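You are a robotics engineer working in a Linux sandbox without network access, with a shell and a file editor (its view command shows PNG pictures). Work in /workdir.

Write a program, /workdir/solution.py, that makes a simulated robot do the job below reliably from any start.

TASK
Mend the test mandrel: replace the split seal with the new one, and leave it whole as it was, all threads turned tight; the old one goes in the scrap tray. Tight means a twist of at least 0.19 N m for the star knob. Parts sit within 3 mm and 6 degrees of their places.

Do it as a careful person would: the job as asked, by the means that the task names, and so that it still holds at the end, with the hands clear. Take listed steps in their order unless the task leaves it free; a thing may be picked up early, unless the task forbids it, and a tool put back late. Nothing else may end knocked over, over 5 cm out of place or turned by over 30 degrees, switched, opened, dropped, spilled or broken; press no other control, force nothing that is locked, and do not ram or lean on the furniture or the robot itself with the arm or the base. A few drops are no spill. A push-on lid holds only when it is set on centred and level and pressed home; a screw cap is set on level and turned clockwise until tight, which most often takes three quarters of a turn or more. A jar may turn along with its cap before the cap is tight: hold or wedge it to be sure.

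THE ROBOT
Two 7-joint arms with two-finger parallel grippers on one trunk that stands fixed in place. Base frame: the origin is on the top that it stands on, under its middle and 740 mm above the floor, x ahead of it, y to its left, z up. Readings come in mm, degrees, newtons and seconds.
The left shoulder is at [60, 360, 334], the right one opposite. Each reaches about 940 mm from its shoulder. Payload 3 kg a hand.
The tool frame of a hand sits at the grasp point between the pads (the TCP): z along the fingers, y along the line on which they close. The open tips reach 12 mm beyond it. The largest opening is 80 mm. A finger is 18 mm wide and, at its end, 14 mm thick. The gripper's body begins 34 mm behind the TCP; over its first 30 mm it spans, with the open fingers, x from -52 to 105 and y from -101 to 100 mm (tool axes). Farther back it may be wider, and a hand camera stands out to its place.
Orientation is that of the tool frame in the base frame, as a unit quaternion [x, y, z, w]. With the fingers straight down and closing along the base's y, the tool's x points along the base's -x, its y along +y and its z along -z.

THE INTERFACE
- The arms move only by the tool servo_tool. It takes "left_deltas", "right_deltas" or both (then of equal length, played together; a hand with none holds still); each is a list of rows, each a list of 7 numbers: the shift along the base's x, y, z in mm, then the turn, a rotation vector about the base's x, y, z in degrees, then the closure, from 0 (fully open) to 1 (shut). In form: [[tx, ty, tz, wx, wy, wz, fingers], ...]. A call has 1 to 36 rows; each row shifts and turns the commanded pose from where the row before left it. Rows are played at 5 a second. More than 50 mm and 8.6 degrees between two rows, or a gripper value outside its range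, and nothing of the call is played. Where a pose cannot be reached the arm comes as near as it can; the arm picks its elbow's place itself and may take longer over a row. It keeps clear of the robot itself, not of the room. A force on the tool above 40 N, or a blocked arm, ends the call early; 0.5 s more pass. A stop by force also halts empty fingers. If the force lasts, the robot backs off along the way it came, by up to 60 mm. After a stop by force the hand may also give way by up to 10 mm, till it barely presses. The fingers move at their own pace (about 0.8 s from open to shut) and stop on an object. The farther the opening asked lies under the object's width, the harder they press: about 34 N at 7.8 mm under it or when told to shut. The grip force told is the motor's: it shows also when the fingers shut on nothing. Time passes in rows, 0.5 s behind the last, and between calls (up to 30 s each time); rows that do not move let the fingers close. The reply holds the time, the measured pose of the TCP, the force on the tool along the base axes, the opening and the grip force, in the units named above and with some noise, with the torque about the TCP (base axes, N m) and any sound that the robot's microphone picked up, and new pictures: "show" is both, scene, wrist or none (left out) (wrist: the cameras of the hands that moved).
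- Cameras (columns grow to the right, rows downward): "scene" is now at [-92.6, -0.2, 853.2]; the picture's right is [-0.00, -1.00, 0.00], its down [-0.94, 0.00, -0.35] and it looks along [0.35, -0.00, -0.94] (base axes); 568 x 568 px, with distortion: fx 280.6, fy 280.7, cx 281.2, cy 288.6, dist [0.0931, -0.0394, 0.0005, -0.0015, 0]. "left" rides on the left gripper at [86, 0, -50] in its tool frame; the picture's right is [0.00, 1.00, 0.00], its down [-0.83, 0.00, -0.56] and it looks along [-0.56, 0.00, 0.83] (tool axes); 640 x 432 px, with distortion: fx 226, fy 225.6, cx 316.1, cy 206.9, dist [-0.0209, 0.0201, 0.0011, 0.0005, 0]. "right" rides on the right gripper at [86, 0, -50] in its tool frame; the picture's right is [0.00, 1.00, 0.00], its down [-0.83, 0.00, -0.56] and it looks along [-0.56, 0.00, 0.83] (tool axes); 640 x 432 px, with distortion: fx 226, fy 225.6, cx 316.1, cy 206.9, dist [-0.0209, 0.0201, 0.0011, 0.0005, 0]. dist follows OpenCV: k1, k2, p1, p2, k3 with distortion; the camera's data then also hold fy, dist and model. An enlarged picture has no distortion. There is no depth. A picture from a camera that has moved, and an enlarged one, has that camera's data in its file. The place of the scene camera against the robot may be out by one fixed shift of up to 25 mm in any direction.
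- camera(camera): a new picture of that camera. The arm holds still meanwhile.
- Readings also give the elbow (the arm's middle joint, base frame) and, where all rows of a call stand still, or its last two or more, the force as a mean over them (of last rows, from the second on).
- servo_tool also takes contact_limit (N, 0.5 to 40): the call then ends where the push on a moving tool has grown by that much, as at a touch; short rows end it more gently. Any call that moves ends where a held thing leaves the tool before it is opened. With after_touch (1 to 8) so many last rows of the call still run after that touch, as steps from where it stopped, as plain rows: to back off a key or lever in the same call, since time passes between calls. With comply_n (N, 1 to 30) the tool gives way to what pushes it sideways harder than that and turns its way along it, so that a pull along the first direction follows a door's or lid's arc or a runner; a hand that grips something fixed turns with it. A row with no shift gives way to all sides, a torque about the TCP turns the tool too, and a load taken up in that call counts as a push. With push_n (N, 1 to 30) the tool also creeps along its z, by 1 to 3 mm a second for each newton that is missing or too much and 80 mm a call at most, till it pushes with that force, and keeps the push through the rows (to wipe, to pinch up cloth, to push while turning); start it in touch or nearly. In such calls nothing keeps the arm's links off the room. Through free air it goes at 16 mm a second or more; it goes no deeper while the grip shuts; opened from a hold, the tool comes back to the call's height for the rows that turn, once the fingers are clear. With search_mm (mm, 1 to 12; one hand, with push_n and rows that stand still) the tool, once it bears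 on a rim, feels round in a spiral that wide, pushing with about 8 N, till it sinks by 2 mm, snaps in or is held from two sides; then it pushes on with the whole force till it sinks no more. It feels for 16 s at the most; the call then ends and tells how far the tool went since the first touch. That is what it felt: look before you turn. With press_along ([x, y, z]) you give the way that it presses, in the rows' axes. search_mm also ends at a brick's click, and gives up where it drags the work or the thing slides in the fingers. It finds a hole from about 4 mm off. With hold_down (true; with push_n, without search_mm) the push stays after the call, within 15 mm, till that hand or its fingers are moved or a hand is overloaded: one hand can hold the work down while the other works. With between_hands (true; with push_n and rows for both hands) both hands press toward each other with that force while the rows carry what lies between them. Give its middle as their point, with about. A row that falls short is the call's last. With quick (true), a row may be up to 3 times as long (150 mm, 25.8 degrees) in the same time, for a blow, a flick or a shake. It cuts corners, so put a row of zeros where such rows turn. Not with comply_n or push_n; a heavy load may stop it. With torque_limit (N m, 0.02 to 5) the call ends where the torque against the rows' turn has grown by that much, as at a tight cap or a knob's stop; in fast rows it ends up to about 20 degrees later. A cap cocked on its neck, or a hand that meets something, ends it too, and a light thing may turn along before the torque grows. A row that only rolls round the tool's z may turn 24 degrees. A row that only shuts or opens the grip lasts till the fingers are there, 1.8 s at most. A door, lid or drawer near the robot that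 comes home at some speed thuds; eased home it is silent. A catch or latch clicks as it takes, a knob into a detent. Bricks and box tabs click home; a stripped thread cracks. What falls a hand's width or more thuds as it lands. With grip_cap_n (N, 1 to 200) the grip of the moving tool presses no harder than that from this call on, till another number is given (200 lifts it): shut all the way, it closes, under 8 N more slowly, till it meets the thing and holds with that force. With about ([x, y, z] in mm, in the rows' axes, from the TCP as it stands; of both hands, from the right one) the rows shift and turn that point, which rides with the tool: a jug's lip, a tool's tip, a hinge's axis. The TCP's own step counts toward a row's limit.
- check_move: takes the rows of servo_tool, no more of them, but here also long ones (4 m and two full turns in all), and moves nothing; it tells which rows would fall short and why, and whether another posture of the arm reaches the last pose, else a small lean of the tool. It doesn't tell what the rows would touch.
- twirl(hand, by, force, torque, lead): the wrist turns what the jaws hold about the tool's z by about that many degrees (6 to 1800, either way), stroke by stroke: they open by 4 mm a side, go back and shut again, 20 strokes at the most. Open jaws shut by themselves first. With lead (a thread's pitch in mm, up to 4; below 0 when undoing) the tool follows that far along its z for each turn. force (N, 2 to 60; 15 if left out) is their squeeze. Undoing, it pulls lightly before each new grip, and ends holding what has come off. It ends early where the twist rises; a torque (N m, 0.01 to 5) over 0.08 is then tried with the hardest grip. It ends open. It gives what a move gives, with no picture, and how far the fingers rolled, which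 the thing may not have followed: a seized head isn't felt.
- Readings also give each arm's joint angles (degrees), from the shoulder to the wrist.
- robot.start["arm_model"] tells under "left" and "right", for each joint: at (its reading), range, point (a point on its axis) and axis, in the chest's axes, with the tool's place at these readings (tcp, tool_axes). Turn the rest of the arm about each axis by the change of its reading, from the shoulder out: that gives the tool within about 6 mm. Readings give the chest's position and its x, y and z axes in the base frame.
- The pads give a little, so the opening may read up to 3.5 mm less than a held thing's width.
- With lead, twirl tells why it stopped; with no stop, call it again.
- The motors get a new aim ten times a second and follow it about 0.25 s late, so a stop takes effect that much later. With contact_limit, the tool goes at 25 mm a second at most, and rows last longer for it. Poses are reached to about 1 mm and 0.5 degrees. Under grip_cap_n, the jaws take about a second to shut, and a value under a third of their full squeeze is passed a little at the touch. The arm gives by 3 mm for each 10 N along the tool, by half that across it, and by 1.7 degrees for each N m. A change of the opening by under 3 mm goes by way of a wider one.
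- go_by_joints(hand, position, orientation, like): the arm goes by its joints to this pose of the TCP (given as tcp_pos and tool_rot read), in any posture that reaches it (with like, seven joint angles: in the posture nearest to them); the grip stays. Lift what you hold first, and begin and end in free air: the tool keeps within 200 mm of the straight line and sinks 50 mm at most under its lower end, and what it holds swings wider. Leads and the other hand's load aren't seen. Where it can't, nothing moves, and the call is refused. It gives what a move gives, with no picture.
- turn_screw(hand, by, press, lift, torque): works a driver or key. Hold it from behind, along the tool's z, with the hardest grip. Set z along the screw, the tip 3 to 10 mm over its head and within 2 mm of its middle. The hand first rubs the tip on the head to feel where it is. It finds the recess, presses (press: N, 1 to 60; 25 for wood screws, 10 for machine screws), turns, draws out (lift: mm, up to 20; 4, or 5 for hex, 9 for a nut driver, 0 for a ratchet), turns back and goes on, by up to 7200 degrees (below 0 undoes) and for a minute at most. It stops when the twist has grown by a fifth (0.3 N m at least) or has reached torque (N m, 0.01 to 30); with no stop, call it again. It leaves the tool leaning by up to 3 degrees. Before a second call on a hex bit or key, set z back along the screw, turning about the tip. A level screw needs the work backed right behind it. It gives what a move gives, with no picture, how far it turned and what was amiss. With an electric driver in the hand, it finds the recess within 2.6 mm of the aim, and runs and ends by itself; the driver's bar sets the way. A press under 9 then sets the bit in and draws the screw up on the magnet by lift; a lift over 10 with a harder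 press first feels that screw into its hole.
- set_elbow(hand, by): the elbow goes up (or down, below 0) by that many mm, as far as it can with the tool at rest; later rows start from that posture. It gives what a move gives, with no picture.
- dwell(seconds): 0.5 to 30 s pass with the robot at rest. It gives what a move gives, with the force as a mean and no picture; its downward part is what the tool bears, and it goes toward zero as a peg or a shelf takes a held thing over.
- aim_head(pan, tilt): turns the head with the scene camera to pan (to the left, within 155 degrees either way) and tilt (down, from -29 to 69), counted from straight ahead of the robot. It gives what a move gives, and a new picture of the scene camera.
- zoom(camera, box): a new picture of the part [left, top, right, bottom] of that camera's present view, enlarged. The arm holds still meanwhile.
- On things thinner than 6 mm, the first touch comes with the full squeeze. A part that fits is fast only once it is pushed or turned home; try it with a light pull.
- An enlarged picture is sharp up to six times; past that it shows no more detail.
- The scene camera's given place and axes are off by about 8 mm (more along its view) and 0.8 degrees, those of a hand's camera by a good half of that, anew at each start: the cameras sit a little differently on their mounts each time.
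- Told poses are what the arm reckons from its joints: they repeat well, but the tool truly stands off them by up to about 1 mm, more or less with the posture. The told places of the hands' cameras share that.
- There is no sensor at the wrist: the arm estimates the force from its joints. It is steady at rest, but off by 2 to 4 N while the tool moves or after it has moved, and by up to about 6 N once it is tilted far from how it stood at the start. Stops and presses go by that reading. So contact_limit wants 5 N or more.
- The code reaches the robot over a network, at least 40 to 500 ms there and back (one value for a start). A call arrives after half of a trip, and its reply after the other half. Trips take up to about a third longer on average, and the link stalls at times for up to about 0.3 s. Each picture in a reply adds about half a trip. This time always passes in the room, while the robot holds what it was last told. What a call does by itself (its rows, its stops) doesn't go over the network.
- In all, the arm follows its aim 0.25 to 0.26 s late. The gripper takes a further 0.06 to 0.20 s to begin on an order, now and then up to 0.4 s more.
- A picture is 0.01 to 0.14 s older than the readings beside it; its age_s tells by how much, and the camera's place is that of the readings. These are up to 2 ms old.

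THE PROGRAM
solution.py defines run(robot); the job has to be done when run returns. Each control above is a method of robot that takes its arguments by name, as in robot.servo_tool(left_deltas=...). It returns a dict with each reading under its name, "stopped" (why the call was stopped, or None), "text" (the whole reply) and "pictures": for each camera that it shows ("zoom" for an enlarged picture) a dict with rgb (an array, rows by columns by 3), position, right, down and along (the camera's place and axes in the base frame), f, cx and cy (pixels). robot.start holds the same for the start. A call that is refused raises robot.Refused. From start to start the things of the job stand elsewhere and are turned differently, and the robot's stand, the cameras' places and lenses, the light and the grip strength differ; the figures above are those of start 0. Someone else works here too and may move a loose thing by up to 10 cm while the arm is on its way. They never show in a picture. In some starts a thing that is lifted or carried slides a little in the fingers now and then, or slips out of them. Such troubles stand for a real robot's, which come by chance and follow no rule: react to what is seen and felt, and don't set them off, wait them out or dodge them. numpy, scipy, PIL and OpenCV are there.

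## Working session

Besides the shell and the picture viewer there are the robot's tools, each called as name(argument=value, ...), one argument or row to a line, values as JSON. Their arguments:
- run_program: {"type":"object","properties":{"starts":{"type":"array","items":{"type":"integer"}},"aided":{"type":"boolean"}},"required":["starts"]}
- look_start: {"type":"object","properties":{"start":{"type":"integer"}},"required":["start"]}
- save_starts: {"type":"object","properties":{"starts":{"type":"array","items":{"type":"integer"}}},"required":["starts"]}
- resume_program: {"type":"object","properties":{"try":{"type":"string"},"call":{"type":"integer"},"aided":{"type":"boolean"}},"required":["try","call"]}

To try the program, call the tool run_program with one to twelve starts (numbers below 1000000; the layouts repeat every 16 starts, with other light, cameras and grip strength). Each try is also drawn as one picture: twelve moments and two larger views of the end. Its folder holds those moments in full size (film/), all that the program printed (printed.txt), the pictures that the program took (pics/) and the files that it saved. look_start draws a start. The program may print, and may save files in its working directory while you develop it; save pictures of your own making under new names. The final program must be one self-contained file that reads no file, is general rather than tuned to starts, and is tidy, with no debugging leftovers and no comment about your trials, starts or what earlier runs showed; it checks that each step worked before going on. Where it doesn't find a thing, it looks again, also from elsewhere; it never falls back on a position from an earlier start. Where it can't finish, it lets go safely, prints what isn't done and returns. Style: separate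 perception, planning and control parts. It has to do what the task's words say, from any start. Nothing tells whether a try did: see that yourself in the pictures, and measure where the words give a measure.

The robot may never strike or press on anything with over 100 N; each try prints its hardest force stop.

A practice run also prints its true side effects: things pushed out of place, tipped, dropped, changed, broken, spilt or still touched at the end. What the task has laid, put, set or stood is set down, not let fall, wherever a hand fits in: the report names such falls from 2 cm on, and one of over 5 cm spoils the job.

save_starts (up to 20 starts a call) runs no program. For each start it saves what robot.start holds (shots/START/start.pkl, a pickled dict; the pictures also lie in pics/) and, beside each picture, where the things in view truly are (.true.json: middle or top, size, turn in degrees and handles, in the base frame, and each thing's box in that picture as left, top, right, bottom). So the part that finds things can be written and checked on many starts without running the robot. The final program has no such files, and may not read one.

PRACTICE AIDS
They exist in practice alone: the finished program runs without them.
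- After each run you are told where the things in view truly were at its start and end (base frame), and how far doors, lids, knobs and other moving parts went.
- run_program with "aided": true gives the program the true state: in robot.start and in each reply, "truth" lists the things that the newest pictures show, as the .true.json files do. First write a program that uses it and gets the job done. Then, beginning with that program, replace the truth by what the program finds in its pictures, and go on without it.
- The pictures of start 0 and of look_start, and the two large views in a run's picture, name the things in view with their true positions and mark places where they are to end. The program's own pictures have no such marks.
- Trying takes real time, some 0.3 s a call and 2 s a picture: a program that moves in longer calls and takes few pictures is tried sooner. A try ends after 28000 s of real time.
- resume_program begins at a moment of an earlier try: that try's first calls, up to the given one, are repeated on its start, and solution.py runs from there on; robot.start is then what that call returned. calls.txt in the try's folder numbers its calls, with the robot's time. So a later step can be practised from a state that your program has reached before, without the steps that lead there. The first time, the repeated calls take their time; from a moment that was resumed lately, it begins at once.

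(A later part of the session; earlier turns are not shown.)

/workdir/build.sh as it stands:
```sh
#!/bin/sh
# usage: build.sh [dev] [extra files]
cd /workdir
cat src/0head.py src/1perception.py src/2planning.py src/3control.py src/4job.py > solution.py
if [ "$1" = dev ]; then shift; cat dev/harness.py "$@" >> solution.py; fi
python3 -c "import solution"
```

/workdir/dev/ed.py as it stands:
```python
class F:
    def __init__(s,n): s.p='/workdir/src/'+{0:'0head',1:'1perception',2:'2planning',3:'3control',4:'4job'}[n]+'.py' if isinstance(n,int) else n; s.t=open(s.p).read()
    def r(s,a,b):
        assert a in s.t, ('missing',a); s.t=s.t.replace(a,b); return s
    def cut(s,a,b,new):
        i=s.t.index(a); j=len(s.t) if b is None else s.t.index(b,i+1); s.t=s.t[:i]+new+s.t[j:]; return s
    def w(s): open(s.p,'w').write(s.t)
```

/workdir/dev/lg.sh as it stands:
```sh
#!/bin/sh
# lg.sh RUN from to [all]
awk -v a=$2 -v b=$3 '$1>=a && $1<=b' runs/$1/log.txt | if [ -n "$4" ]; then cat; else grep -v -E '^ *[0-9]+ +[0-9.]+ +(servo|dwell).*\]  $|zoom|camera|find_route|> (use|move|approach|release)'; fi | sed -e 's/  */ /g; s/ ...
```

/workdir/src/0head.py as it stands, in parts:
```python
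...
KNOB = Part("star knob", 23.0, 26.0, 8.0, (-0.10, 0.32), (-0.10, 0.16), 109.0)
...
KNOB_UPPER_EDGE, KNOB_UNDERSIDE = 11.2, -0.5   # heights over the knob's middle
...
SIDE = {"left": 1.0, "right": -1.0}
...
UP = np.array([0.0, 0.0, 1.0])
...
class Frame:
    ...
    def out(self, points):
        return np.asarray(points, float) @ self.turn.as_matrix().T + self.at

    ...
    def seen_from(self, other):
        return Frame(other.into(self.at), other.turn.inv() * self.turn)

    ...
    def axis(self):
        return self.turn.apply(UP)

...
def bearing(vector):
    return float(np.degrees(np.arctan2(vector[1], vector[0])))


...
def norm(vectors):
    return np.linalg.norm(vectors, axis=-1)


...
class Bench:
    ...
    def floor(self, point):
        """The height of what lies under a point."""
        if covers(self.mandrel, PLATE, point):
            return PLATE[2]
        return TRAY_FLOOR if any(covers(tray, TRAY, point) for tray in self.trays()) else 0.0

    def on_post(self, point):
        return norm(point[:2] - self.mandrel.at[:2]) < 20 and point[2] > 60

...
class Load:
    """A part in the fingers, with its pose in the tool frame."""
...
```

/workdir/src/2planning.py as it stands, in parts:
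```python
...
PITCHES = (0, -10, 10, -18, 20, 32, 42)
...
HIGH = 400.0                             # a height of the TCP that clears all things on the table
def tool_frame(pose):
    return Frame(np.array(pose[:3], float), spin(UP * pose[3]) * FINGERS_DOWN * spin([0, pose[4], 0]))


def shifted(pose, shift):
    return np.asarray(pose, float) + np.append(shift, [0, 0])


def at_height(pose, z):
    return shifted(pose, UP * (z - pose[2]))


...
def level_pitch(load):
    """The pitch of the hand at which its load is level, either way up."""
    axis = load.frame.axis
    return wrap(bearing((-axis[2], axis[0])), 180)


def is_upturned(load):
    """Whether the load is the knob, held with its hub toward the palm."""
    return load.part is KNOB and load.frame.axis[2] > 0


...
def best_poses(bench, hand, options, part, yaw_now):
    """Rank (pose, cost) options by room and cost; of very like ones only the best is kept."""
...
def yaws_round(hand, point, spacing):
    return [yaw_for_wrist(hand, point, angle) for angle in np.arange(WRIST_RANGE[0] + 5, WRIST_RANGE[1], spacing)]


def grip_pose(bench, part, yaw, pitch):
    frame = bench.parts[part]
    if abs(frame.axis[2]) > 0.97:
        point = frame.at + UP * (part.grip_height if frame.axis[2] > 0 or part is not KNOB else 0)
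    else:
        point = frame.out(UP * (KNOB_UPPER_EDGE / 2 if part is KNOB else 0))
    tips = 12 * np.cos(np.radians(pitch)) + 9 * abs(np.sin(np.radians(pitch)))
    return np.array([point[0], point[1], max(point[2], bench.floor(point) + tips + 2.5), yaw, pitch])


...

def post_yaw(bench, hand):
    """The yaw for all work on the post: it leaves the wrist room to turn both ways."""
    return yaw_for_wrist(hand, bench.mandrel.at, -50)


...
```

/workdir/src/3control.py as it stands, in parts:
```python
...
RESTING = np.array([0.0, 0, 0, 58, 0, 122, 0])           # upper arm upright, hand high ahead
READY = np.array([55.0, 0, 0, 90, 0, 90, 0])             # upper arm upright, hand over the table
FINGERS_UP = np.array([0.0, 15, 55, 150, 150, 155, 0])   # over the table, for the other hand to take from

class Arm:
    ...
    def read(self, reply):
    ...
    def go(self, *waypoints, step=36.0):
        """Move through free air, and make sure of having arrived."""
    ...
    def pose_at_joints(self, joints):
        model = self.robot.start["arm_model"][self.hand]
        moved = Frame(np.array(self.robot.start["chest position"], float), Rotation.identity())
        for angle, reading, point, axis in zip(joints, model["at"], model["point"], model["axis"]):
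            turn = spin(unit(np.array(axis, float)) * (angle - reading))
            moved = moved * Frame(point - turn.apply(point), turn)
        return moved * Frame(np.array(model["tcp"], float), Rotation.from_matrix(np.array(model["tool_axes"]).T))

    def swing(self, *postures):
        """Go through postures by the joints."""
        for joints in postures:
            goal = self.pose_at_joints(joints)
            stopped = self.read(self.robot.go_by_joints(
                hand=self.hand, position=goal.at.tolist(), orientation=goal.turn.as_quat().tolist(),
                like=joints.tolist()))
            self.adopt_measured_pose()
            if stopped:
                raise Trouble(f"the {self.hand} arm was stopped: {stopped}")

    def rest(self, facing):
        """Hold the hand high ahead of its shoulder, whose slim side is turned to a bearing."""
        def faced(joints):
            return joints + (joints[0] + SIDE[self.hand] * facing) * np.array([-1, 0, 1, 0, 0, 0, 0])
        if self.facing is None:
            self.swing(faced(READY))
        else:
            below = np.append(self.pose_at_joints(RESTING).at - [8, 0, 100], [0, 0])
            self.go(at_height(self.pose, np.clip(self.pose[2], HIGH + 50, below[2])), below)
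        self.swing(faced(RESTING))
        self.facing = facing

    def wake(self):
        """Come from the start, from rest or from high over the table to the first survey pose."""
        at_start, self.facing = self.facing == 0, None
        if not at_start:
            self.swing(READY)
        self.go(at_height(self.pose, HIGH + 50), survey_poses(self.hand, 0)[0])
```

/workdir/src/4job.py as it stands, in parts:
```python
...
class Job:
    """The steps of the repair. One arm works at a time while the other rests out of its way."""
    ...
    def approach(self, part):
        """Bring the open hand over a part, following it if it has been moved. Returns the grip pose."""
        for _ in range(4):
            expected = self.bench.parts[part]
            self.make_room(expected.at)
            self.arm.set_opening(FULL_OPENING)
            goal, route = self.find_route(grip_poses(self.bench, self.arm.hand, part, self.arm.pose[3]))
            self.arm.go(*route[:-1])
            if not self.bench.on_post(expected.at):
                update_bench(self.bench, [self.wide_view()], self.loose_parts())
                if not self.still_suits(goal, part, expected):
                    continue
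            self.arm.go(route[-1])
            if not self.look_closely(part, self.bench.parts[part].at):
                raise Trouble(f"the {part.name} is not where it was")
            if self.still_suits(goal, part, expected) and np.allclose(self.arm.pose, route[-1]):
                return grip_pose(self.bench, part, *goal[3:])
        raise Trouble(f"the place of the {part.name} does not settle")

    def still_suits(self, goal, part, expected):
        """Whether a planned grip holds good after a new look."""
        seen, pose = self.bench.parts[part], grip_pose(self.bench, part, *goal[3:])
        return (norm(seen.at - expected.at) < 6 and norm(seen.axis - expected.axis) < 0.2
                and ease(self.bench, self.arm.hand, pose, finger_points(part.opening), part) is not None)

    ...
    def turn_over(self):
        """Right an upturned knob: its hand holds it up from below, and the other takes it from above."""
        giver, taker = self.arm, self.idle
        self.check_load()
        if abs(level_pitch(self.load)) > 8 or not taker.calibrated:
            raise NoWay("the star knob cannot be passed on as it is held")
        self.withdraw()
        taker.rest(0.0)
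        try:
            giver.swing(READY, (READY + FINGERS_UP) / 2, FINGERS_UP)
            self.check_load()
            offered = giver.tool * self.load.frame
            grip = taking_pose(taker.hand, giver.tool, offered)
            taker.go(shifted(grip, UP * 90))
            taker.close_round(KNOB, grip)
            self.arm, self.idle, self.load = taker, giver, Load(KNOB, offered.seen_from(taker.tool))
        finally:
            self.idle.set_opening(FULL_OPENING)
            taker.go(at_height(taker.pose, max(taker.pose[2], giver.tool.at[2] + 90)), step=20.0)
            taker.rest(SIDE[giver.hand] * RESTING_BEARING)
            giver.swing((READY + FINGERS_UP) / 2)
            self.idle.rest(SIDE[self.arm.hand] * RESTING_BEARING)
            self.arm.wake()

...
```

View /workdir/runs/017_start11/film.png

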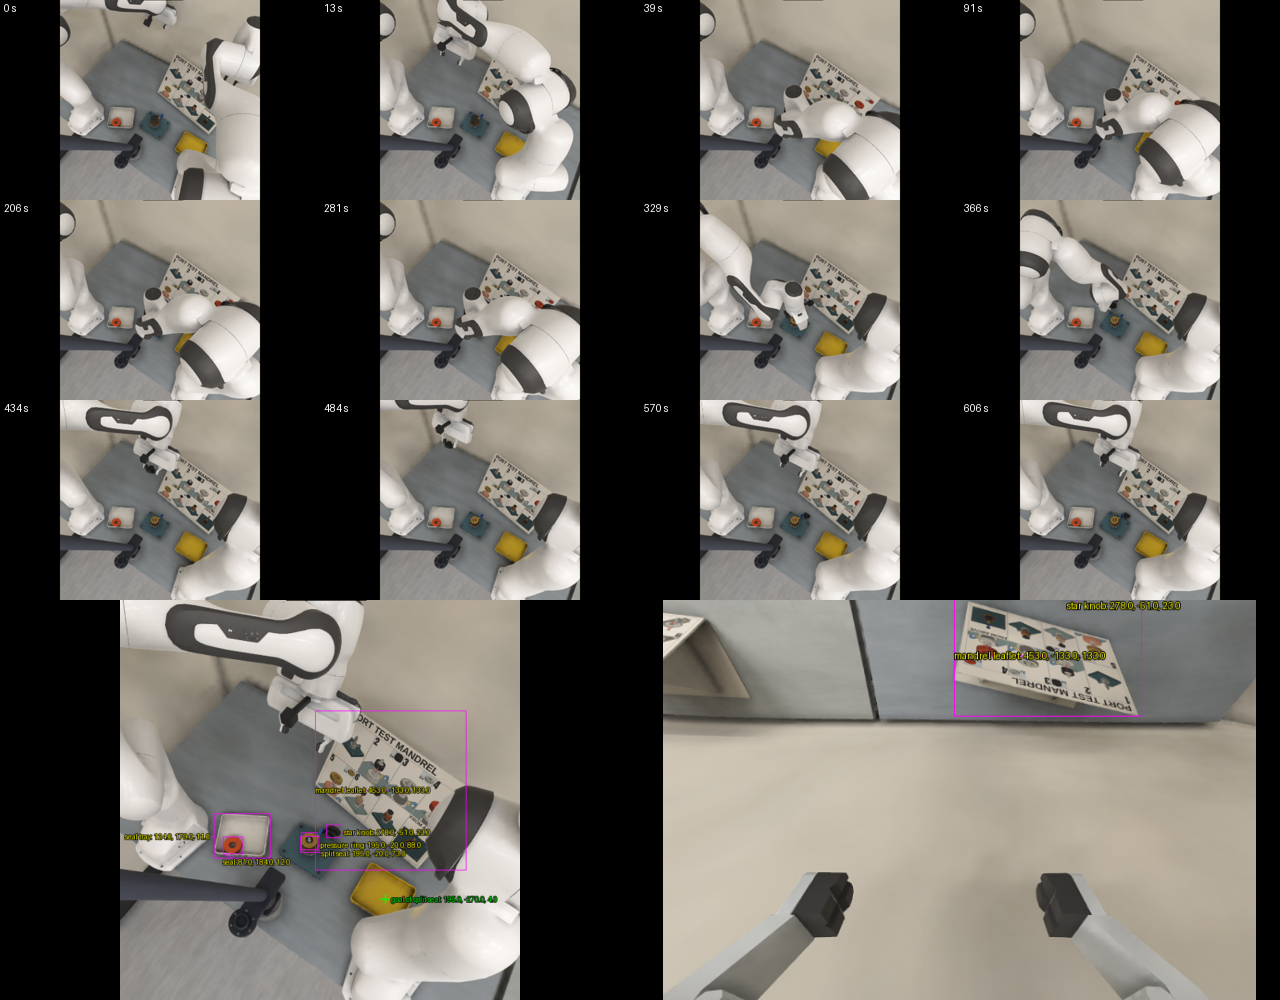

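```bash
cd /workdir && grep -n go_by runs/017_start11/calls.txt | head -9 | cut -c1-120; W=200 dev/lg.sh 017_start11 75 201 | grep -v -E 'find_(leaflet|tray)|new seal|go_by r' | cut -c1-200 | head -70
```

```text
2:2 5.1 s go_by_joints
65:65 312.3 s go_by_joints
66:66 315.0 s go_by_joints
67:67 317.5 s go_by_joints
118:118 391.5 s go_by_joints
119:119 393.3 s go_by_joints
120:120 395.9 s go_by_joints
123:123 400.6 s go_by_joints
124:124 401.4 s go_by_joints
 75 395.9 REFUSED go_by_joints it found no way there; nothing moved
 79 401.4 go_by l 0 {'like': [27.5, 7.5, 27.5, 120.0, 75.0, 122.5, 0.0]} [128.2 -96.2 463.6] [-98. 35.7 -104. ] F [0. 0.6 -1.7] Tz -0.24 w 44.2 31.1 q [27 8 28 120 75 122 0] 
 82 407.1 go_by l 0 {'like': [55.0, 0.0, 0.0, 90.0, 0.0, 90.0, 0.0]} [378.1 -93.7 525.6] [-55.1 -0.2 0.1] F [-0.7 -1.6 -2.6] Tz -0.14 w 44.2 31.2 q [29 0 26 90 0 90 0] 
 83 410.1 > back_off ()
 84 411.2 > turn_over ()
 85 411.2 = fit_held (star knob) (<[0.2 -0.6 2.1] tilt 0.2 head 12>, 0.93) world <[298. 58.7 397.6] tilt 145.7 head 165> TRUE [298.0, 59.0, 398.0] tilt 146
 85 411.2 > withdraw ()
 88 417.3 go_by l 0 {'like': [55.0, 0.0, 0.0, 90.0, 0.0, 90.0, 0.0]} [377.7 -94.8 525.4] [-55.1 -0.2 -0. ] F [-0.9 -0.8 -3.5] Tz -0.23 w 44.2 30.6 q [47 0 8 90 0 90 0] 
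 89 419.9 go_by l 0 {'like': [27.5, 7.5, 27.5, 120.0, 75.0, 122.5, 0.0]} [128.1 -96.3 463.9] [-98. 35.4 -103.9] F [2.1 3.3 -1. ] Tz -0.04 w 44.2 30.7 q [30 7 25 120 75 123 0] 
 90 419.9 REFUSED go_by_joints it found no way there; nothing moved
 94 425.4 go_by l 0 {'like': [27.5, 7.5, 27.5, 120.0, 75.0, 122.5, 0.0]} [128.2 -96.4 463.8] [-98. 35.4 -103.9] F [2.1 2.5 -1.2] Tz 0.02 w 44.2 31.7 q [30 7 25 120 75 123 0] 
 97 431.3 go_by l 0 {'like': [55.0, 0.0, 0.0, 90.0, 0.0, 90.0, 0.0]} [378.2 -93.9 525.2] [-54.9 -0.1 -0.1] F [0.5 1.1 -1.7] Tz -0.1 w 44.2 31.1 q [31 0 24 90 0 90 0] 
 98 434.2 > back_off ()
 99 435.3 > withdraw ()
 100 437.1 go_by l 0 {'like': [55.0, 0.0, 0.0, 90.0, 0.0, 90.0, 0.0]} [377.7 -94.5 524.8] [-54.8 0.1 0.2] F [-1.7 -0.7 -5.2] Tz -0.14 w 44.2 31.4 q [49 0 6 90 0 90 0] 
 101 440.1 > survey (())
 107 446.2 > turn_over ()
 108 446.2 = fit_held (star knob) (<[-0.2 -1.1 2.1] tilt 0.1 head 13>, 0.95) world <[369.8 230.4 398.9] tilt 146.0 head 165> TRUE [370.0, 231.0, 399.0] tilt 146
 108 446.2 > withdraw ()
 113 455.2 go_by l 0 {'like': [55.0, 0.0, 0.0, 90.0, 0.0, 90.0, 0.0]} [377.6 -94.1 525.7] [-54.9 -0.2 -0.2] F [-0.9 -0.4 -3.6] Tz -0.01 w 44.0 30.3 q [48 0 7 90 0 90 0] 
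 114 457.8 go_by l 0 {'like': [27.5, 7.5, 27.5, 120.0, 75.0, 122.5, 0.0]} [127.8 -95.7 463.4] [-98. 35.8 -103.7] F [-0.5 2.7 -3.1] Tz -0.14 w 43.5 29.3 q [28 8 28 120 75 122 0] 
 115 457.8 REFUSED go_by_joints it found no way there; nothing moved
 119 463.5 go_by l 0 {'like': [27.5, 7.5, 27.5, 120.0, 75.0, 122.5, 0.0]} [127.9 -95.6 463.3] [-98. 35.7 -103.6] F [-0.5 2.1 -3.1] Tz -0.04 w 43.5 29.9 q [28 8 28 120 75 122 0] 
 122 469.1 go_by l 0 {'like': [55.0, 0.0, 0.0, 90.0, 0.0, 90.0, 0.0]} [378.4 -93.7 525.7] [-54.8 -0.2 -0.2] F [-1.2 -1.2 -4.8] Tz 0.01 w 43.5 29.4 q [29 0 26 90 0 90 0] 
 123 472.1 > back_off ()
 124 473.2 > withdraw ()
 125 475.0 go_by l 0 {'like': [55.0, 0.0, 0.0, 90.0, 0.0, 90.0, 0.0]} [378. -94.4 525.4] [-55.2 -0.1 0.1] F [-1.6 0.4 -2.8] Tz -0.13 w 43.5 28.7 q [46 0 9 90 0 90 0] 
 126 478.0 > survey (())
 132 484.1 > turn_over ()
 133 484.1 = fit_held (star knob) (<[-1.9 -1. 10.9] tilt 1.6 head 15>, 0.92) world <[365.3 230.7 389.9] tilt 147.6 head 163> TRUE [365.0, 231.0, 390.0] tilt 148
 133 484.1 > withdraw ()
 138 493.7 go_by l 0 {'like': [55.0, 0.0, 0.0, 90.0, 0.0, 90.0, 0.0]} [377.7 -94.2 525.3] [-55. -0.1 -0.1] F [-0.6 0. -1.3] Tz 0.0 w 43.0 34.1 q [42 0 13 90 0 90 0] 
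 139 495.1 go_by l 0 {'like': [27.5, 7.5, 27.5, 120.0, 75.0, 122.5, 0.0]} [320.8 -96.7 471. ] [-55.7 6.9 -10.1] F [-0.2 -0.8 -2.6] Tz 0.14 w 0.0 26.9 q [42 -2 14 100 11 89 0] stopped (left hand): the 
 143 502.0 go_by l 0 {'like': [27.5, 7.5, 27.5, 120.0, 75.0, 122.5, 0.0]} [127.9 -95.4 464. ] [-97.9 35.9 -103.9] F [-0.1 3.1 -2.8] Tz -0.07 w 0.0 26.9 q [29 7 26 120 75 123 0] 
 146 507.8 go_by l 0 {'like': [55.0, 0.0, 0.0, 90.0, 0.0, 90.0, 0.0]} [377.8 -94.5 525.9] [-54.9 0.3 -0. ] F [-0.1 -1.5 -3.8] Tz -0.08 w 0.0 27.2 q [31 0 24 90 0 90 0] 
 147 510.8 ! turn_over the left arm was stopped: stopped (left hand): the held thing left the tool; the commanded pose is now the measured one
 147 510.8 ! move the left arm was stopped: stopped (left hand): the held thing left the tool; the commanded pose is now the measured one
 147 510.8 > back_off ()
 149 513.5 > withdraw ()
 150 515.4 go_by l 0 {'like': [55.0, 0.0, 0.0, 90.0, 0.0, 90.0, 0.0]} [378.1 -93.9 525.5] [-54.9 0. 0. ] F [-1.3 -1.3 -4.8] Tz -0.12 w 80.0 0.1 q [50 0 5 90 0 90 0] 
 151 518.3 > survey (())
 160 527.5 = fit_on_post (star knob) (<[200.8 -16.6 127.9] tilt 13.1 head 10>, 0.22) TRUE [278.0, -51.0, 23.0] tilt 90
 163 531.2 = fit_on_post (star knob) (<[199.4 -16.6 114.7] tilt 14.6 head 15>, 0.24) TRUE [278.0, -51.0, 23.0] tilt 90
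 165 534.8 > survey ((star knob))
 171 541.1 = fit_lying (star knob) (<[-113.7 275.3 13. ] tilt 180.0 head -30>, 0.30) TRUE [278.0, -51.0, 23.0] tilt 90
 171 541.1 = fit_lying (star knob) (<[277.8 -53.2 22.5] tilt 89.8 head 90>, 0.81) TRUE [278.0, -51.0, 23.0] tilt 90
 171 541.1 = find_part (star knob) <[277.8 -53.2 22.5] tilt 89.8 head 90> TRUE [278.0, -51.0, 23.0] tilt 90
 171 541.1 > pick (star knob, [195.2 -20.4 109. ])
 171 541.1 > withdraw ()
 174 550.9 go_by l 0 {'like': [70.0, 0.0, -15.0, 90.0, 0.0, 90.0, 0.0]} [378. -95. 525.2] [-55. 0.1 -0.1] F [1.9 -0.5 -3.6] Tz 0.02 w 80.0 0.0 q [62 0 -7 90 0 90 0] 
 175 553.9 go_by l 0 {'like': [70.0, 0.0, -70.0, 58.0, 0.0, 122.0, 0.0]} [512.6 359.6 716.7] [0. 0. -0.2] F [0.1 0.7 -2.2] Tz -0.04 w 80.0 0.0 q [30 0 -30 58 0 122 0] 
 177 559.5 ! approach the right hand finds no way to its goal
 177 559.5 > withdraw ()
 180 566.1 go_by l 0 {'like': [55.0, 0.0, 0.0, 90.0, 0.0, 90.0, 0.0]} [378.1 -93.3 525.9] [-54.9 -0.1 0.1] F [0. 0.1 -0.2] Tz 0.04 w 80.0 0.2 q [53 0 2 90 0 90 0] 
 181 569.9 ! approach the left hand finds no way to its goal
 181 569.9 ! pick the left hand finds no way to its goal
 181 569.9 ! move the left hand finds no way to its goal
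 181 569.9 > back_off ()
 182 571.0 > withdraw ()
 183 572.8 go_by l 0 {'like': [55.0, 0.0, 0.0, 90.0, 0.0, 90.0, 0.0]} [377.6 -94.7 524.6] [-55.1 0.2 0.2] F [-0.1 -1.3 -2.5] Tz -0.07 w 80.0 0.1 q [51 0 4 90 0 90 0] 
 184 575.7 > survey (())
 190 579.2 = fit_lying (star knob) (<[279.8 -53.2 18.1] tilt 64.9 head 89>, 0.78) TRUE [278.0, -51.0, 23.0] tilt 90
 190 579.2 = find_part (star knob) <[279.8 -53.2 18.1] tilt 64.9 head 89> TRUE [278.0, -51.0, 23.0] tilt 90
 190 579.2 > pick (star knob, [195.2 -20.4 109. ])
 190 579.2 > withdraw ()
 193 585.9 go_by l 0 {'like': [70.0, 0.0, -15.0, 90.0, 0.0, 90.0, 0.0]} [378.1 -94.5 525. ] [-55.2 0.3 -0. ] F [-2.1 0. -3.6] Tz -0.17 w 80.0 0.0 q [62 0 -7 90 0 90 0] 
 194 588.2 go_by l 0 {'like': [70.0, 0.0, -70.0, 58.0, 0.0, 122.0, 0.0]} [512.3 360.9 716.6] [-0.1 -0. -0.2] F [-0.7 -1.1 -3.4] Tz -0.18 w 80.0 0.0 q [30 0 -30 58 0 122 0] 
 196 594.6 ! approach the right hand finds no way to its goal
 196 594.6 > withdraw ()
 199 601.2 go_by l 0 {'like': [55.0, 0.0, 0.0, 90.0, 0.0, 90.0, 0.0]} [378. -93.8 524.9] [-55. -0.2 -0.2] F [0.5 -1.8 -4.2] Tz -0.1 w 80.0 0.0 q [54 0 1 90 0 90 0] 
```

```bash
cd /workdir && python3 dev/mkresume.py 017_start11 74 1; cat > dev/x2.py <<'E'

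def _probe(self):
    a=self.arm
    for q in ([0,15,55,150,150,155,-180],[0,15,55,150,150,155,-130],[0,15,55,150,150,155,90],[25,20,40,125,155,135,-180],[25,20,40,125,155,135,0]):
        q=np.array(q,float); h=(READY+q)/2; h[6]=q[6]
        try:
            a.swing(h,q); print(q,'ok',a.joints,a.tool.at,a.tool.axis,a.width); a.swing(h)
        except (Trouble,self.robot.Refused) as e: print(q,e,a.joints)
Job.steps=lambda self:[("p",lambda:_probe(self))]
Job.withdraw=lambda self:None
E
./build.sh dev dev/res.py dev/x2.py
```

```text
(no output)
```

resume_program(
  try="017_start11",
  call=120,
  aided=true,
)

```text
start 11: the program ran to its end; ended at 402 s after 7 calls; force stops 0; side effects: tm knob is still touched; picture: runs/018_start11/film.png
truly, at the start (base frame, mm): seal middle [81.0, 184.0, 12.0], turned -112.0 degrees; pressure ring middle [195.0, -20.0, 88.0], turned -90.0 degrees; star knob middle [195.0, -20.0, 109.0], turned -90.0 degrees; split seal middle [195.0, -20.0, 73.0], turned -90.0 degrees; scrap top [195.0, -270.0, 4.0], turned -90.0 degrees; mandrel leaflet middle [453.0, -133.0, 133.0], turned -101.0 degrees
truly, at the end (base frame, mm): seal middle [81.0, 184.0, 12.0], turned -112.0 degrees; pressure ring middle [195.0, -20.0, 88.0], turned -90.0 degrees; star knob middle [125.0, -171.0, 500.0], turned -97.0 degrees; split seal middle [195.0, -20.0, 73.0], turned -90.0 degrees; scrap top [195.0, -270.0, 4.0], turned -90.0 degrees
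[   0.   15.   55.  150.  150.  155. -180.] it found no way there; nothing moved [ 28.    7.3  27.  120.   75.1 122.5   0.3]
[   0.   15.   55.  150.  150.  155. -130.] it found no way there; nothing moved [  25.5    7.8   29.7  120.    74.7  122.4 -129.8]
[  0.  15.  55. 150. 150. 155.  90.] it found no way there; nothing moved [  25.5    7.8   29.7  120.    74.7  122.4 -129.8]
[  25.   20.   40.  125.  155.  135. -180.] it found no way there; nothing moved [  34.9   10.3   25.6  107.6   76.8  111.6 -179.7]
[ 25.  20.  40. 125. 155. 135.   0.] it found no way there; nothing moved [  34.9   10.3   25.6  107.6   76.8  111.6 -179.7]
The mandrel is mended.
calls 7 t 401.9 real 7
```

```bash
cd /workdir && cat > dev/x2.py <<'E'

def _rows(a,q,n):
    fr=[a.tool]+[a.pose_at_joints(x) for x in np.linspace(a.joints,q,n+1)[1:]]
    return [[*(y.at-x.at).tolist(),*(y.turn*x.turn.inv()).as_rotvec(degrees=True).tolist(),1.0] for x,y in zip(fr,fr[1:])]
def _probe(self):
    a=self.arm
    for q in ([0,15,55,150,150,155,0],[0,15,55,150,150,155,-180],[0,15,55,150,150,155,-90],[0,15,55,150,150,155,90],[25,20,40,125,155,135,-180],[25,20,40,125,155,135,0]):
        r=self.robot.check_move(left_deltas=_rows(a,np.array(q,float),30)); print(q,r['text'][:330])
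    for k in (0.6,0.7,0.8,0.9,1.0):
        q=READY+(np.array([0,15,55,150,150,155,-90])-READY)*k
        try: a.swing(q); print(k,'ok',a.joints,a.tool.at,a.tool.axis,a.width)
        except (Trouble,self.robot.Refused) as e: print(k,e,a.joints)
Job.steps=lambda self:[("p",lambda:_probe(self))]
Job.withdraw=lambda self:None
E
./build.sh dev dev/res.py dev/x2.py
```

```text
(no output)
```

resume_program(
  try="017_start11",
  call=120,
  aided=true,
)

```text
start 11: the program ran to its end; ended at 403 s after 11 calls; force stops 0; side effects: tm knob is still touched; picture: runs/019_start11/film.png
truly, at the start (base frame, mm): seal middle [81.0, 184.0, 12.0], turned -112.0 degrees; pressure ring middle [195.0, -20.0, 88.0], turned -90.0 degrees; star knob middle [195.0, -20.0, 109.0], turned -90.0 degrees; split seal middle [195.0, -20.0, 73.0], turned -90.0 degrees; scrap top [195.0, -270.0, 4.0], turned -90.0 degrees; mandrel leaflet middle [453.0, -133.0, 133.0], turned -101.0 degrees
truly, at the end (base frame, mm): seal middle [81.0, 184.0, 12.0], turned -112.0 degrees; pressure ring middle [195.0, -20.0, 88.0], turned -90.0 degrees; star knob middle [272.0, -12.0, 514.0], turned 144.0 degrees; split seal middle [195.0, -20.0, 73.0], turned -90.0 degrees; scrap top [195.0, -270.0, 4.0], turned -90.0 degrees
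[0, 15, 55, 150, 150, 155, 0] every row is in reach
[0, 15, 55, 150, 150, 155, -180] every row is in reach
[0, 15, 55, 150, 150, 155, -90] every row is in reach
[0, 15, 55, 150, 150, 155, 90] every row is in reach
[25, 20, 40, 125, 155, 135, -180] every row is in reach
[25, 20, 40, 125, 155, 135, 0] every row is in reach
0.6 ok [ 26.1   8.5  28.7 126.   90.4 129.5 -53.6] [133.2 -95.3 492.2] [-0.9 -0.1  0.5] 44.0
0.7 ok [ 18.5  10.1  36.4 132.3 105.7 136.  -62.8] [157.3 -89.  514.8] [-0.7 -0.1  0.7] 44.0
0.8 ok [ 10.8  12.1  44.2 137.9 119.7 142.  -72.2] [194.3 -74.5 526. ] [-0.4 -0.1  0.9] 44.0
0.9 ok [  4.7  13.9  50.4 143.9 134.6 148.3 -81.4] [235.2 -49.9 524.8] [-0.2 -0.1  1. ] 44.0
1.0 ok [  0.   14.9  55.1 150.1 150.2 155.1 -90.1] [271.9 -12.  512.6] [ 0. -0.  1.] 44.0
The mandrel is mended.
calls 11 t 403.0 real 7
```

```bash
cd /workdir && python3 - <<'E'
exec(open('dev/ed.py').read())
f=F(3)
f.r("FINGERS_UP = np.array([0.0, 15, 55, 150, 150, 155, 0])   #","FINGERS_UP = np.array([0.0, 15, 55, 150, 150, 155, -90])  #")
f.cut('    def rest(self','    def wake','''    def roll_forearm(self, posture):
        """Go to a posture with the hand the other way up, in short swings."""
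        count = int(abs(posture[4] - self.joints[4]) / 15) + 1
        self.swing(*np.linspace(self.joints, posture, count + 1)[1:])

    def rest(self, facing):
        """Hold the hand high ahead of its shoulder, whose slim side is turned to a bearing."""
        if self.facing is None:
            self.swing(READY)
        below = np.append(self.pose_at_joints(RESTING).at - [8, 0, 100], [0, 0])
        self.go(at_height(self.pose, np.clip(self.pose[2], HIGH + 50, below[2])), below)
        self.swing(RESTING + SIDE[self.hand] * facing * np.array([-1, 0, 1, 0, 0, 0, 0]))
        self.facing = facing

''')
f.r('''        for joints in postures:
            goal = self.pose_at_joints(joints)
''','''        for joints in postures:
            goal = self.pose_at_joints(joints)
            if norm(goal.at - self.tool.at) < 10:
                continue
''')
f.w()
f=F(4)
f.r("            giver.swing(READY, (READY + FINGERS_UP) / 2, FINGERS_UP)\n","            giver.swing(READY)\n            giver.roll_forearm(FINGERS_UP)\n")
f.r("giver.swing((READY + FINGERS_UP) / 2)","giver.roll_forearm(READY)")
f.r("                return grip_pose(self.bench, part, *goal[3:])\n","                return shifted(goal, self.bench.parts[part].at - expected.at)\n")
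f.r('''        seen, pose = self.bench.parts[part], grip_pose(self.bench, part, *goal[3:])
''','''        seen = self.bench.parts[part]
        pose = shifted(goal, seen.at - expected.at)
''')
f.w()
f=F(2)
f.cut('def grip_pose(','def post_yaw','''def grip_pose(bench, part, yaw, pitch, lift):
    frame = bench.parts[part]
    if abs(frame.axis[2]) > 0.97 and (frame.axis[2] > 0 or part is not KNOB):
        point = frame.at + UP * part.grip_height
    else:
        point = frame.out(UP * (KNOB_UPPER_EDGE / 2 if part is KNOB else 0)) + UP * lift
    tips = 12 * np.cos(np.radians(pitch)) + 9 * abs(np.sin(np.radians(pitch)))
    return np.array([point[0], point[1], max(point[2], bench.floor(point) + tips + 1.5), yaw, pitch])


def grip_poses(bench, hand, part, yaw_now):
    """Poses from which a part can be gripped across its diameter, best first."""
    frame = bench.parts[part]
    choices = yaws_round(hand, frame.at, 5), PITCHES, [0]
    if bench.on_post(frame.at):
        choices = [post_yaw(bench, hand)], [0], [0]
    if abs(frame.axis[2]) < 0.99:
        choices = bearing(frame.axis) + np.arange(-540, 541, 180), PITCHES, [0, 4, 8]
    options = []
    for yaw, pitch, lift in product(*choices):
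        pose = grip_pose(bench, part, yaw, pitch, lift)
        load = Load(part, frame.seen_from(tool_frame(pose)))
        options.append((pose, abs(level_pitch(load)) / 2 + 40 * is_upturned(load) + lift))
    return best_poses(bench, hand, options, part, yaw_now)


''')
f.w()
E
python3 dev/mkresume.py 017_start11 67 1; cat > dev/x1.py <<'E'

_steps2=Job.steps
Job.steps=lambda self:_steps2(self)[:1]
E
./build.sh dev dev/res.py dev/x1.py; sed -n 110,115p runs/017_start11/calls.txt
```

```text
110 376.2 s servo_tool
111 378.4 s servo_tool
112 379.9 s servo_tool
113 382.3 s servo_tool
114 382.4 s zoom
115 382.8 s check_move
```

resume_program(
  try="017_start11",
  call=113,
  aided=true,
)

```text
start 11: the program ran to its end; ended at 648 s after 129 calls; force stops 2, the hardest at 40 N; side effects: tm knob on the floor; picture: runs/020_start11/film.png
truly, at the start (base frame, mm): seal middle [81.0, 184.0, 12.0], turned -112.0 degrees; pressure ring middle [195.0, -20.0, 88.0], turned -90.0 degrees; star knob middle [195.0, -20.0, 109.0], turned -90.0 degrees; split seal middle [195.0, -20.0, 73.0], turned -90.0 degrees; scrap top [195.0, -270.0, 4.0], turned -90.0 degrees; mandrel leaflet middle [453.0, -133.0, 133.0], turned -101.0 degrees
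truly, at the end (base frame, mm): distance sleeve middle [195.0, -20.0, 45.0], turned -90.0 degrees; seal middle [81.0, 184.0, 12.0], turned -112.0 degrees; pressure ring middle [195.0, -20.0, 88.0], turned -90.0 degrees; split seal middle [195.0, -20.0, 73.0], turned -90.0 degrees; scrap top [195.0, -270.0, 4.0], turned -90.0 degrees; mandrel leaflet middle [453.0, -133.0, 133.0], turned -101.0 degrees; seal tray middle [124.0, 179.0, 11.0], turned -62.0 degrees
Trouble: the left hand finds no way to its goal.
Trouble: the left hand finds no way to its goal.
Trouble: the left hand finds no way to its goal.
Trouble: the left hand finds no way to its goal.
Trouble: the left hand finds no way to its goal.
Trouble: the left hand finds no way to its goal.
Not done: take off the star knob.
calls 129 t 648.3 real 155
```

```bash
cd /workdir; W=230 dev/lg.sh 020_start11 0 55 all | sed "s/{'like[^}]*}//" | grep -v -E 'zoom|camera' | cut -c1-200 | head -64; W=230 dev/lg.sh 020_start11 122 130 all | sed "s/{'like[^}]*}//" | cut -c1-220
```

```text
 0 0.0 > move (star knob, method)
 2 384.3 servo l 8 [195.2 -20.5 166. ] [-120.3 -0. -0.2] F [1.3 -2.6 -2.5] Tz -0.06 w 0.0 26.4 q [60 -7 10 155 2 32 -52] 
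 3 384.3 = fit_on_post (star knob) (<[195. -24. 109.] tilt 0.0 head 9>, float32) TRUE [492.0, 606.0, -727.0] tilt 180
 5 388.0 servo l 12 [195.6 -20. 165.5] [-50.6 -0.3 -0. ] F [-1.1 -2.6 -3.2] Tz -0.07 w 0.0 25.6 q [54 -7 17 155 4 31 17] 
 6 388.0 = fit_on_post (star knob) (<[200. -18.5 108.9] tilt 0.0 head -27>, float32) TRUE [492.0, 606.0, -727.0] tilt 180
 8 391.6 servo l 12 [195.2 -20.4 165.1] [-120.3 -0.1 -0.1] F [0.9 0.3 -1.6] Tz -0.06 w 0.0 25.5 q [59 -7 12 155 3 31 -52] 
 8 391.6 > survey ((star knob))
 10 396.1 servo l 19 [301.8 59.5 399.7] [-0.2 34.3 -0.3] F [-0.6 0.1 -1.7] Tz 0.03 w 0.0 25.6 q [39 -15 0 124 21 98 37] 
 13 398.5 servo l 7 [301.2 -171.4 399.7] [-0.3 34.3 -0.1] F [-2.1 -0.2 -2.5] Tz -0.2 w 0.0 26.0 q [47 16 10 89 26 95 55] 
 14 398.5 = find_leaflet () <[357. -119. 0.] tilt 0.0 head -12> 
 14 398.5 = find_tray (True) <[194.2 -271.8 0. ] tilt 0.0 head 0> 
 14 398.5 = find_tray (False) <[122.8 176.2 0. ] tilt 0.0 head 28> 
 14 398.5 = fit_lying (star knob) (<[-76.7 179.6 13. ] tilt 0.0 head -29>, 0.21) TRUE [492.0, 606.0, -727.0] tilt 180
 14 398.5 = fit_lying (star knob) (<[45.7 26.3 16.9] tilt 26.1 head 136>, 0.67) TRUE [492.0, 606.0, -727.0] tilt 180
 14 398.5 = fit_lying (star knob) (<[110.5 -302.3 21.3] tilt 68.4 head -161>, 0.71) TRUE [492.0, 606.0, -727.0] tilt 180
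 14 398.5 = fit_lying (star knob) (<[43.1 32.9 13. ] tilt 180.0 head 8>, 0.65) TRUE [492.0, 606.0, -727.0] tilt 180
 14 398.5 = fit_lying (star knob) (<[117.2 -302.2 24.1] tilt 104.9 head 93>, 0.63) TRUE [492.0, 606.0, -727.0] tilt 180
 14 398.5 = find_part (star knob) None TRUE [492.0, 606.0, -727.0] tilt 180
 14 398.5 = find_part (new seal) <[80.5 182.6 12. ] tilt 0.0 head 11> TRUE [81.0, 184.0, 12.0] tilt 0
 16 408.6 servo l 3 [360.8 -231. 400.7] [-0.3 34.3 -0.2] F [0.3 1.2 -2.5] Tz -0.09 w 0.0 25.6 q [50 36 7 58 25 105 58] 
 19 412.2 servo l 13 [371.2 229.6 399.9] [-0. 34. -0.1] F [-0.9 1.4 -4.2] Tz 0.07 w 0.0 25.7 q [27 -18 -9 126 8 104 18] 
 20 412.2 = find_leaflet () <[357. -119. 0.] tilt 0.0 head -12> 
 20 412.2 = find_tray (True) <[195. -272.2 0. ] tilt 0.0 head 0> 
 20 412.2 = find_tray (False) <[122.8 176.6 0. ] tilt 0.0 head 28> 
 20 412.2 = fit_lying (star knob) (<[-82.4 147.4 13. ] tilt 180.0 head 22>, 0.27) TRUE [492.0, 606.0, -727.0] tilt 180
 20 412.2 = fit_lying (star knob) (<[622. 17.6 19. ] tilt 55.5 head 104>, 0.77) TRUE [492.0, 606.0, -727.0] tilt 180
 20 412.2 = find_part (star knob) <[622. 17.6 19. ] tilt 55.5 head 104> TRUE [492.0, 606.0, -727.0] tilt 180
 20 412.2 = find_part (new seal) <[80.4 182.5 11.9] tilt 0.0 head 0> TRUE [81.0, 184.0, 12.0] tilt 0
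 20 412.2 > pick (star knob, [195.2 -20.4 109. ])
 20 412.2 > use (right)
 20 412.2 > withdraw ()
 22 422.5 servo l 6 [301. 59.3 400.2] [-0.1 34. 0.1] F [-0.3 -1. -1.5] Tz -0.16 w 0.0 25.8 q [37 -15 2 124 21 98 37] 
 23 424.2 go_by l 0  [378.2 -94.7 524.9] [-55. 0.3 0.1] F [0.6 0.2 -4.4] Tz 0.0 w 0.0 25.7 q [45 0 10 90 0 90 0] 
 24 427.8 servo l 15 [503.9 361.3 615.8] [0.1 -0.5 -0.1] F [-1.2 -1.1 -2.1] Tz 0.1 w 0.0 26.4 q [18 -16 -15 93 -4 102 4] 
 25 430.0 go_by l 0  [512.1 359.8 716.5] [0. -0.2 -0.3] F [0.4 -1. -2.9] Tz -0.11 w 0.0 26.0 q [67 -1 -67 58 0 122 1] 
 26 432.4 go_by r 0  [378.2 93.5 526. ] [54.9 0.1 -0.1] F [0.7 -0.5 -0.6] Tz 0.14 w 80.0 0.0 q [51 0 4 90 0 90 0] 
 27 435.4 servo r 12 [299.8 -60.4 399.2] [0.3 33.7 0.3] F [-1. -0.4 1.3] Tz 0.03 w 80.0 0.1 q [46 -16 -6 125 20 97 38] 
 27 435.4 > approach (star knob)
 27 435.4 ! find_route the right hand finds no way to its goal
 27 435.4 ! approach the right hand finds no way to its goal
 27 435.4 > use (left)
 27 435.4 > withdraw ()
 28 437.3 go_by r 0  [377.8 93.6 525.4] [55.2 0.2 0.1] F [-0.6 -0.4 -0.4] Tz -0.01 w 80.0 0.2 q [53 0 2 90 0 90 0] 
 29 441.6 servo r 15 [503.6 -359. 616.6] [-0.1 -0. -0.1] F [-0.2 -0.2 -1. ] Tz -0.01 w 80.0 0.1 q [29 -16 -22 92 -6 103 6] 
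 30 443.7 go_by r 0  [512.4 -358.8 716.3] [0. 0. -0.2] F [0.4 -1.3 -0.9] Tz -0.03 w 80.0 0.0 q [60 0 -60 58 0 122 0] 
 31 446.4 go_by l 0  [377.6 -94.4 525.8] [-54.7 0. 0. ] F [-0.4 -1.1 -1.7] Tz 0.0 w 0.0 25.8 q [86 0 -31 90 0 90 0] 
 32 449.4 servo l 12 [299.9 60. 399.3] [-0.4 34.1 -0.3] F [0.3 -0.7 -2.3] Tz -0.1 w 0.0 25.7 q [78 -19 -34 125 14 94 45] 
 32 449.4 > approach (star knob)
 33 450.7 servo l 1 [299.7 60.4 398.7] [-0.6 34.2 -0.3] F [0.2 -0.9 -2.5] Tz -0.09 w 79.8 0.1 q [78 -19 -34 125 14 94 45] 
 33 450.7 ! find_route the left hand finds no way to its goal
 33 450.7 ! approach the left hand finds no way to its goal
 33 450.7 ! pick the left hand finds no way to its goal
 33 450.7 ! move the left hand finds no way to its goal
 33 450.7 > back_off ()
 34 451.9 dwell r 0 {'seconds': 0.5} [512.3 -359. 716.2] [0. 0. -0.2] F [0.6 -0.5 -0.8] Tz -0.12 w 80.0 0.0 q [60 0 -60 58 0 122 0] 
 34 451.9 > move (star knob, method)
 34 451.9 > pick (star knob, [195.2 -20.4 109. ])
 34 451.9 > use (right)
 34 451.9 > withdraw ()
 35 453.7 go_by l 0  [377.7 -94.3 525.4] [-55. -0.1 -0.2] F [0.6 -1.1 -3. ] Tz -0.03 w 79.8 0.1 q [58 0 -4 90 0 90 0] 
 36 457.3 servo l 15 [503.8 361. 616.9] [0.1 0.1 0.3] F [-1.3 0.7 -3.1] Tz -0.1 w 79.8 0.1 q [30 -16 -24 92 -7 103 6] 
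 37 459.3 go_by l 0  [512.4 360. 716.2] [0.1 0.1 0.1] F [0. -0.3 -3.1] Tz 0.11 w 79.8 0.0 q [62 0 -62 58 0 122 0] 
 38 461.8 go_by r 0  [377.8 95. 525.9] [55. 0.1 -0.1] F [0.9 -0.9 0.4] Tz -0.02 w 80.0 0.0 q [80 0 -25 90 0 90 0] 
 39 464.8 servo r 12 [300. -59.7 399.4] [-0.1 34.2 0.2] F [-0.4 0.3 0. ] Tz -0.1 w 80.0 0.0 q [72 -18 -29 125 16 95 44] 
 122 631.2 go_by r 0  [377.5 93.8 525.6] [54.9 -0.3 -0. ] F [0.5 -0.9 0. ] Tz -0.16 w 80.0 0.1 q [85 0 -30 90 0 90 0] 
 123 634.2 servo r 12 [299.6 -60.3 399.7] [0.1 34.1 0.3] F [-0.4 -1. 0.3] Tz -0.17 w 80.0 0.0 q [77 -19 -34 125 14 94 45] 
 123 634.2 > approach (star knob)
 123 634.2 ! find_route the right hand finds no way to its goal
 123 634.2 ! approach the right hand finds no way to its goal
 123 634.2 > use (left)
 123 634.2 > withdraw ()
 124 636.1 go_by r 0  [377.8 94.1 525.1] [55.2 0.2 0.2] F [-0.1 -0.5 -0.8] Tz -0.11 w 80.0 0.0 q [60 0 -6 90 0 90 0] 
 125 639.7 servo r 15 [503.1 -360.1 616.7] [-0.1 -0.1 -0.3] F [0.5 -0.1 -0.1] Tz -0.13 w 80.0 0.0 q [36 -18 -27 92 -8 103 8] 
 126 641.5 go_by r 0  [512.4 -360.5 716.3] [-0.1 -0.1 0.1] F [0.4 -1.1 -0.5] Tz -0.21 w 80.0 0.2 q [62 0 -62 58 0 122 0] 
 127 644.0 go_by l 0  [377.8 -94.9 525.2] [-54.9 0. 0.3] F [-1.4 -1.5 -1.8] Tz -0.01 w 79.8 0.0 q [82 0 -27 90 0 90 0] 
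 128 647.1 servo l 12 [299.9 60.8 399.9] [0. 34.1 -0.4] F [0. -0.9 -2.5] Tz -0.16 w 79.8 0.1 q [74 -18 -30 125 15 95 44] 
 128 647.1 > approach (star knob)
 128 647.1 ! find_route the left hand finds no way to its goal
 128 647.1 ! approach the left hand finds no way to its goal
 128 647.1 ! pick the left hand finds no way to its goal
 128 647.1 ! move the left hand finds no way to its goal
 128 647.1 > let_go ()
 128 647.1 > back_off ()
 129 648.3 dwell r 0 {'seconds': 0.5} [512.5 -360.4 716.1] [-0.1 0. 0.2] F [0.6 -0.4 -0.9] Tz -0.15 w 80.0 0.2 q [62 0 -62 58 0 122 0] 
 129 648.3 > withdraw ()
```

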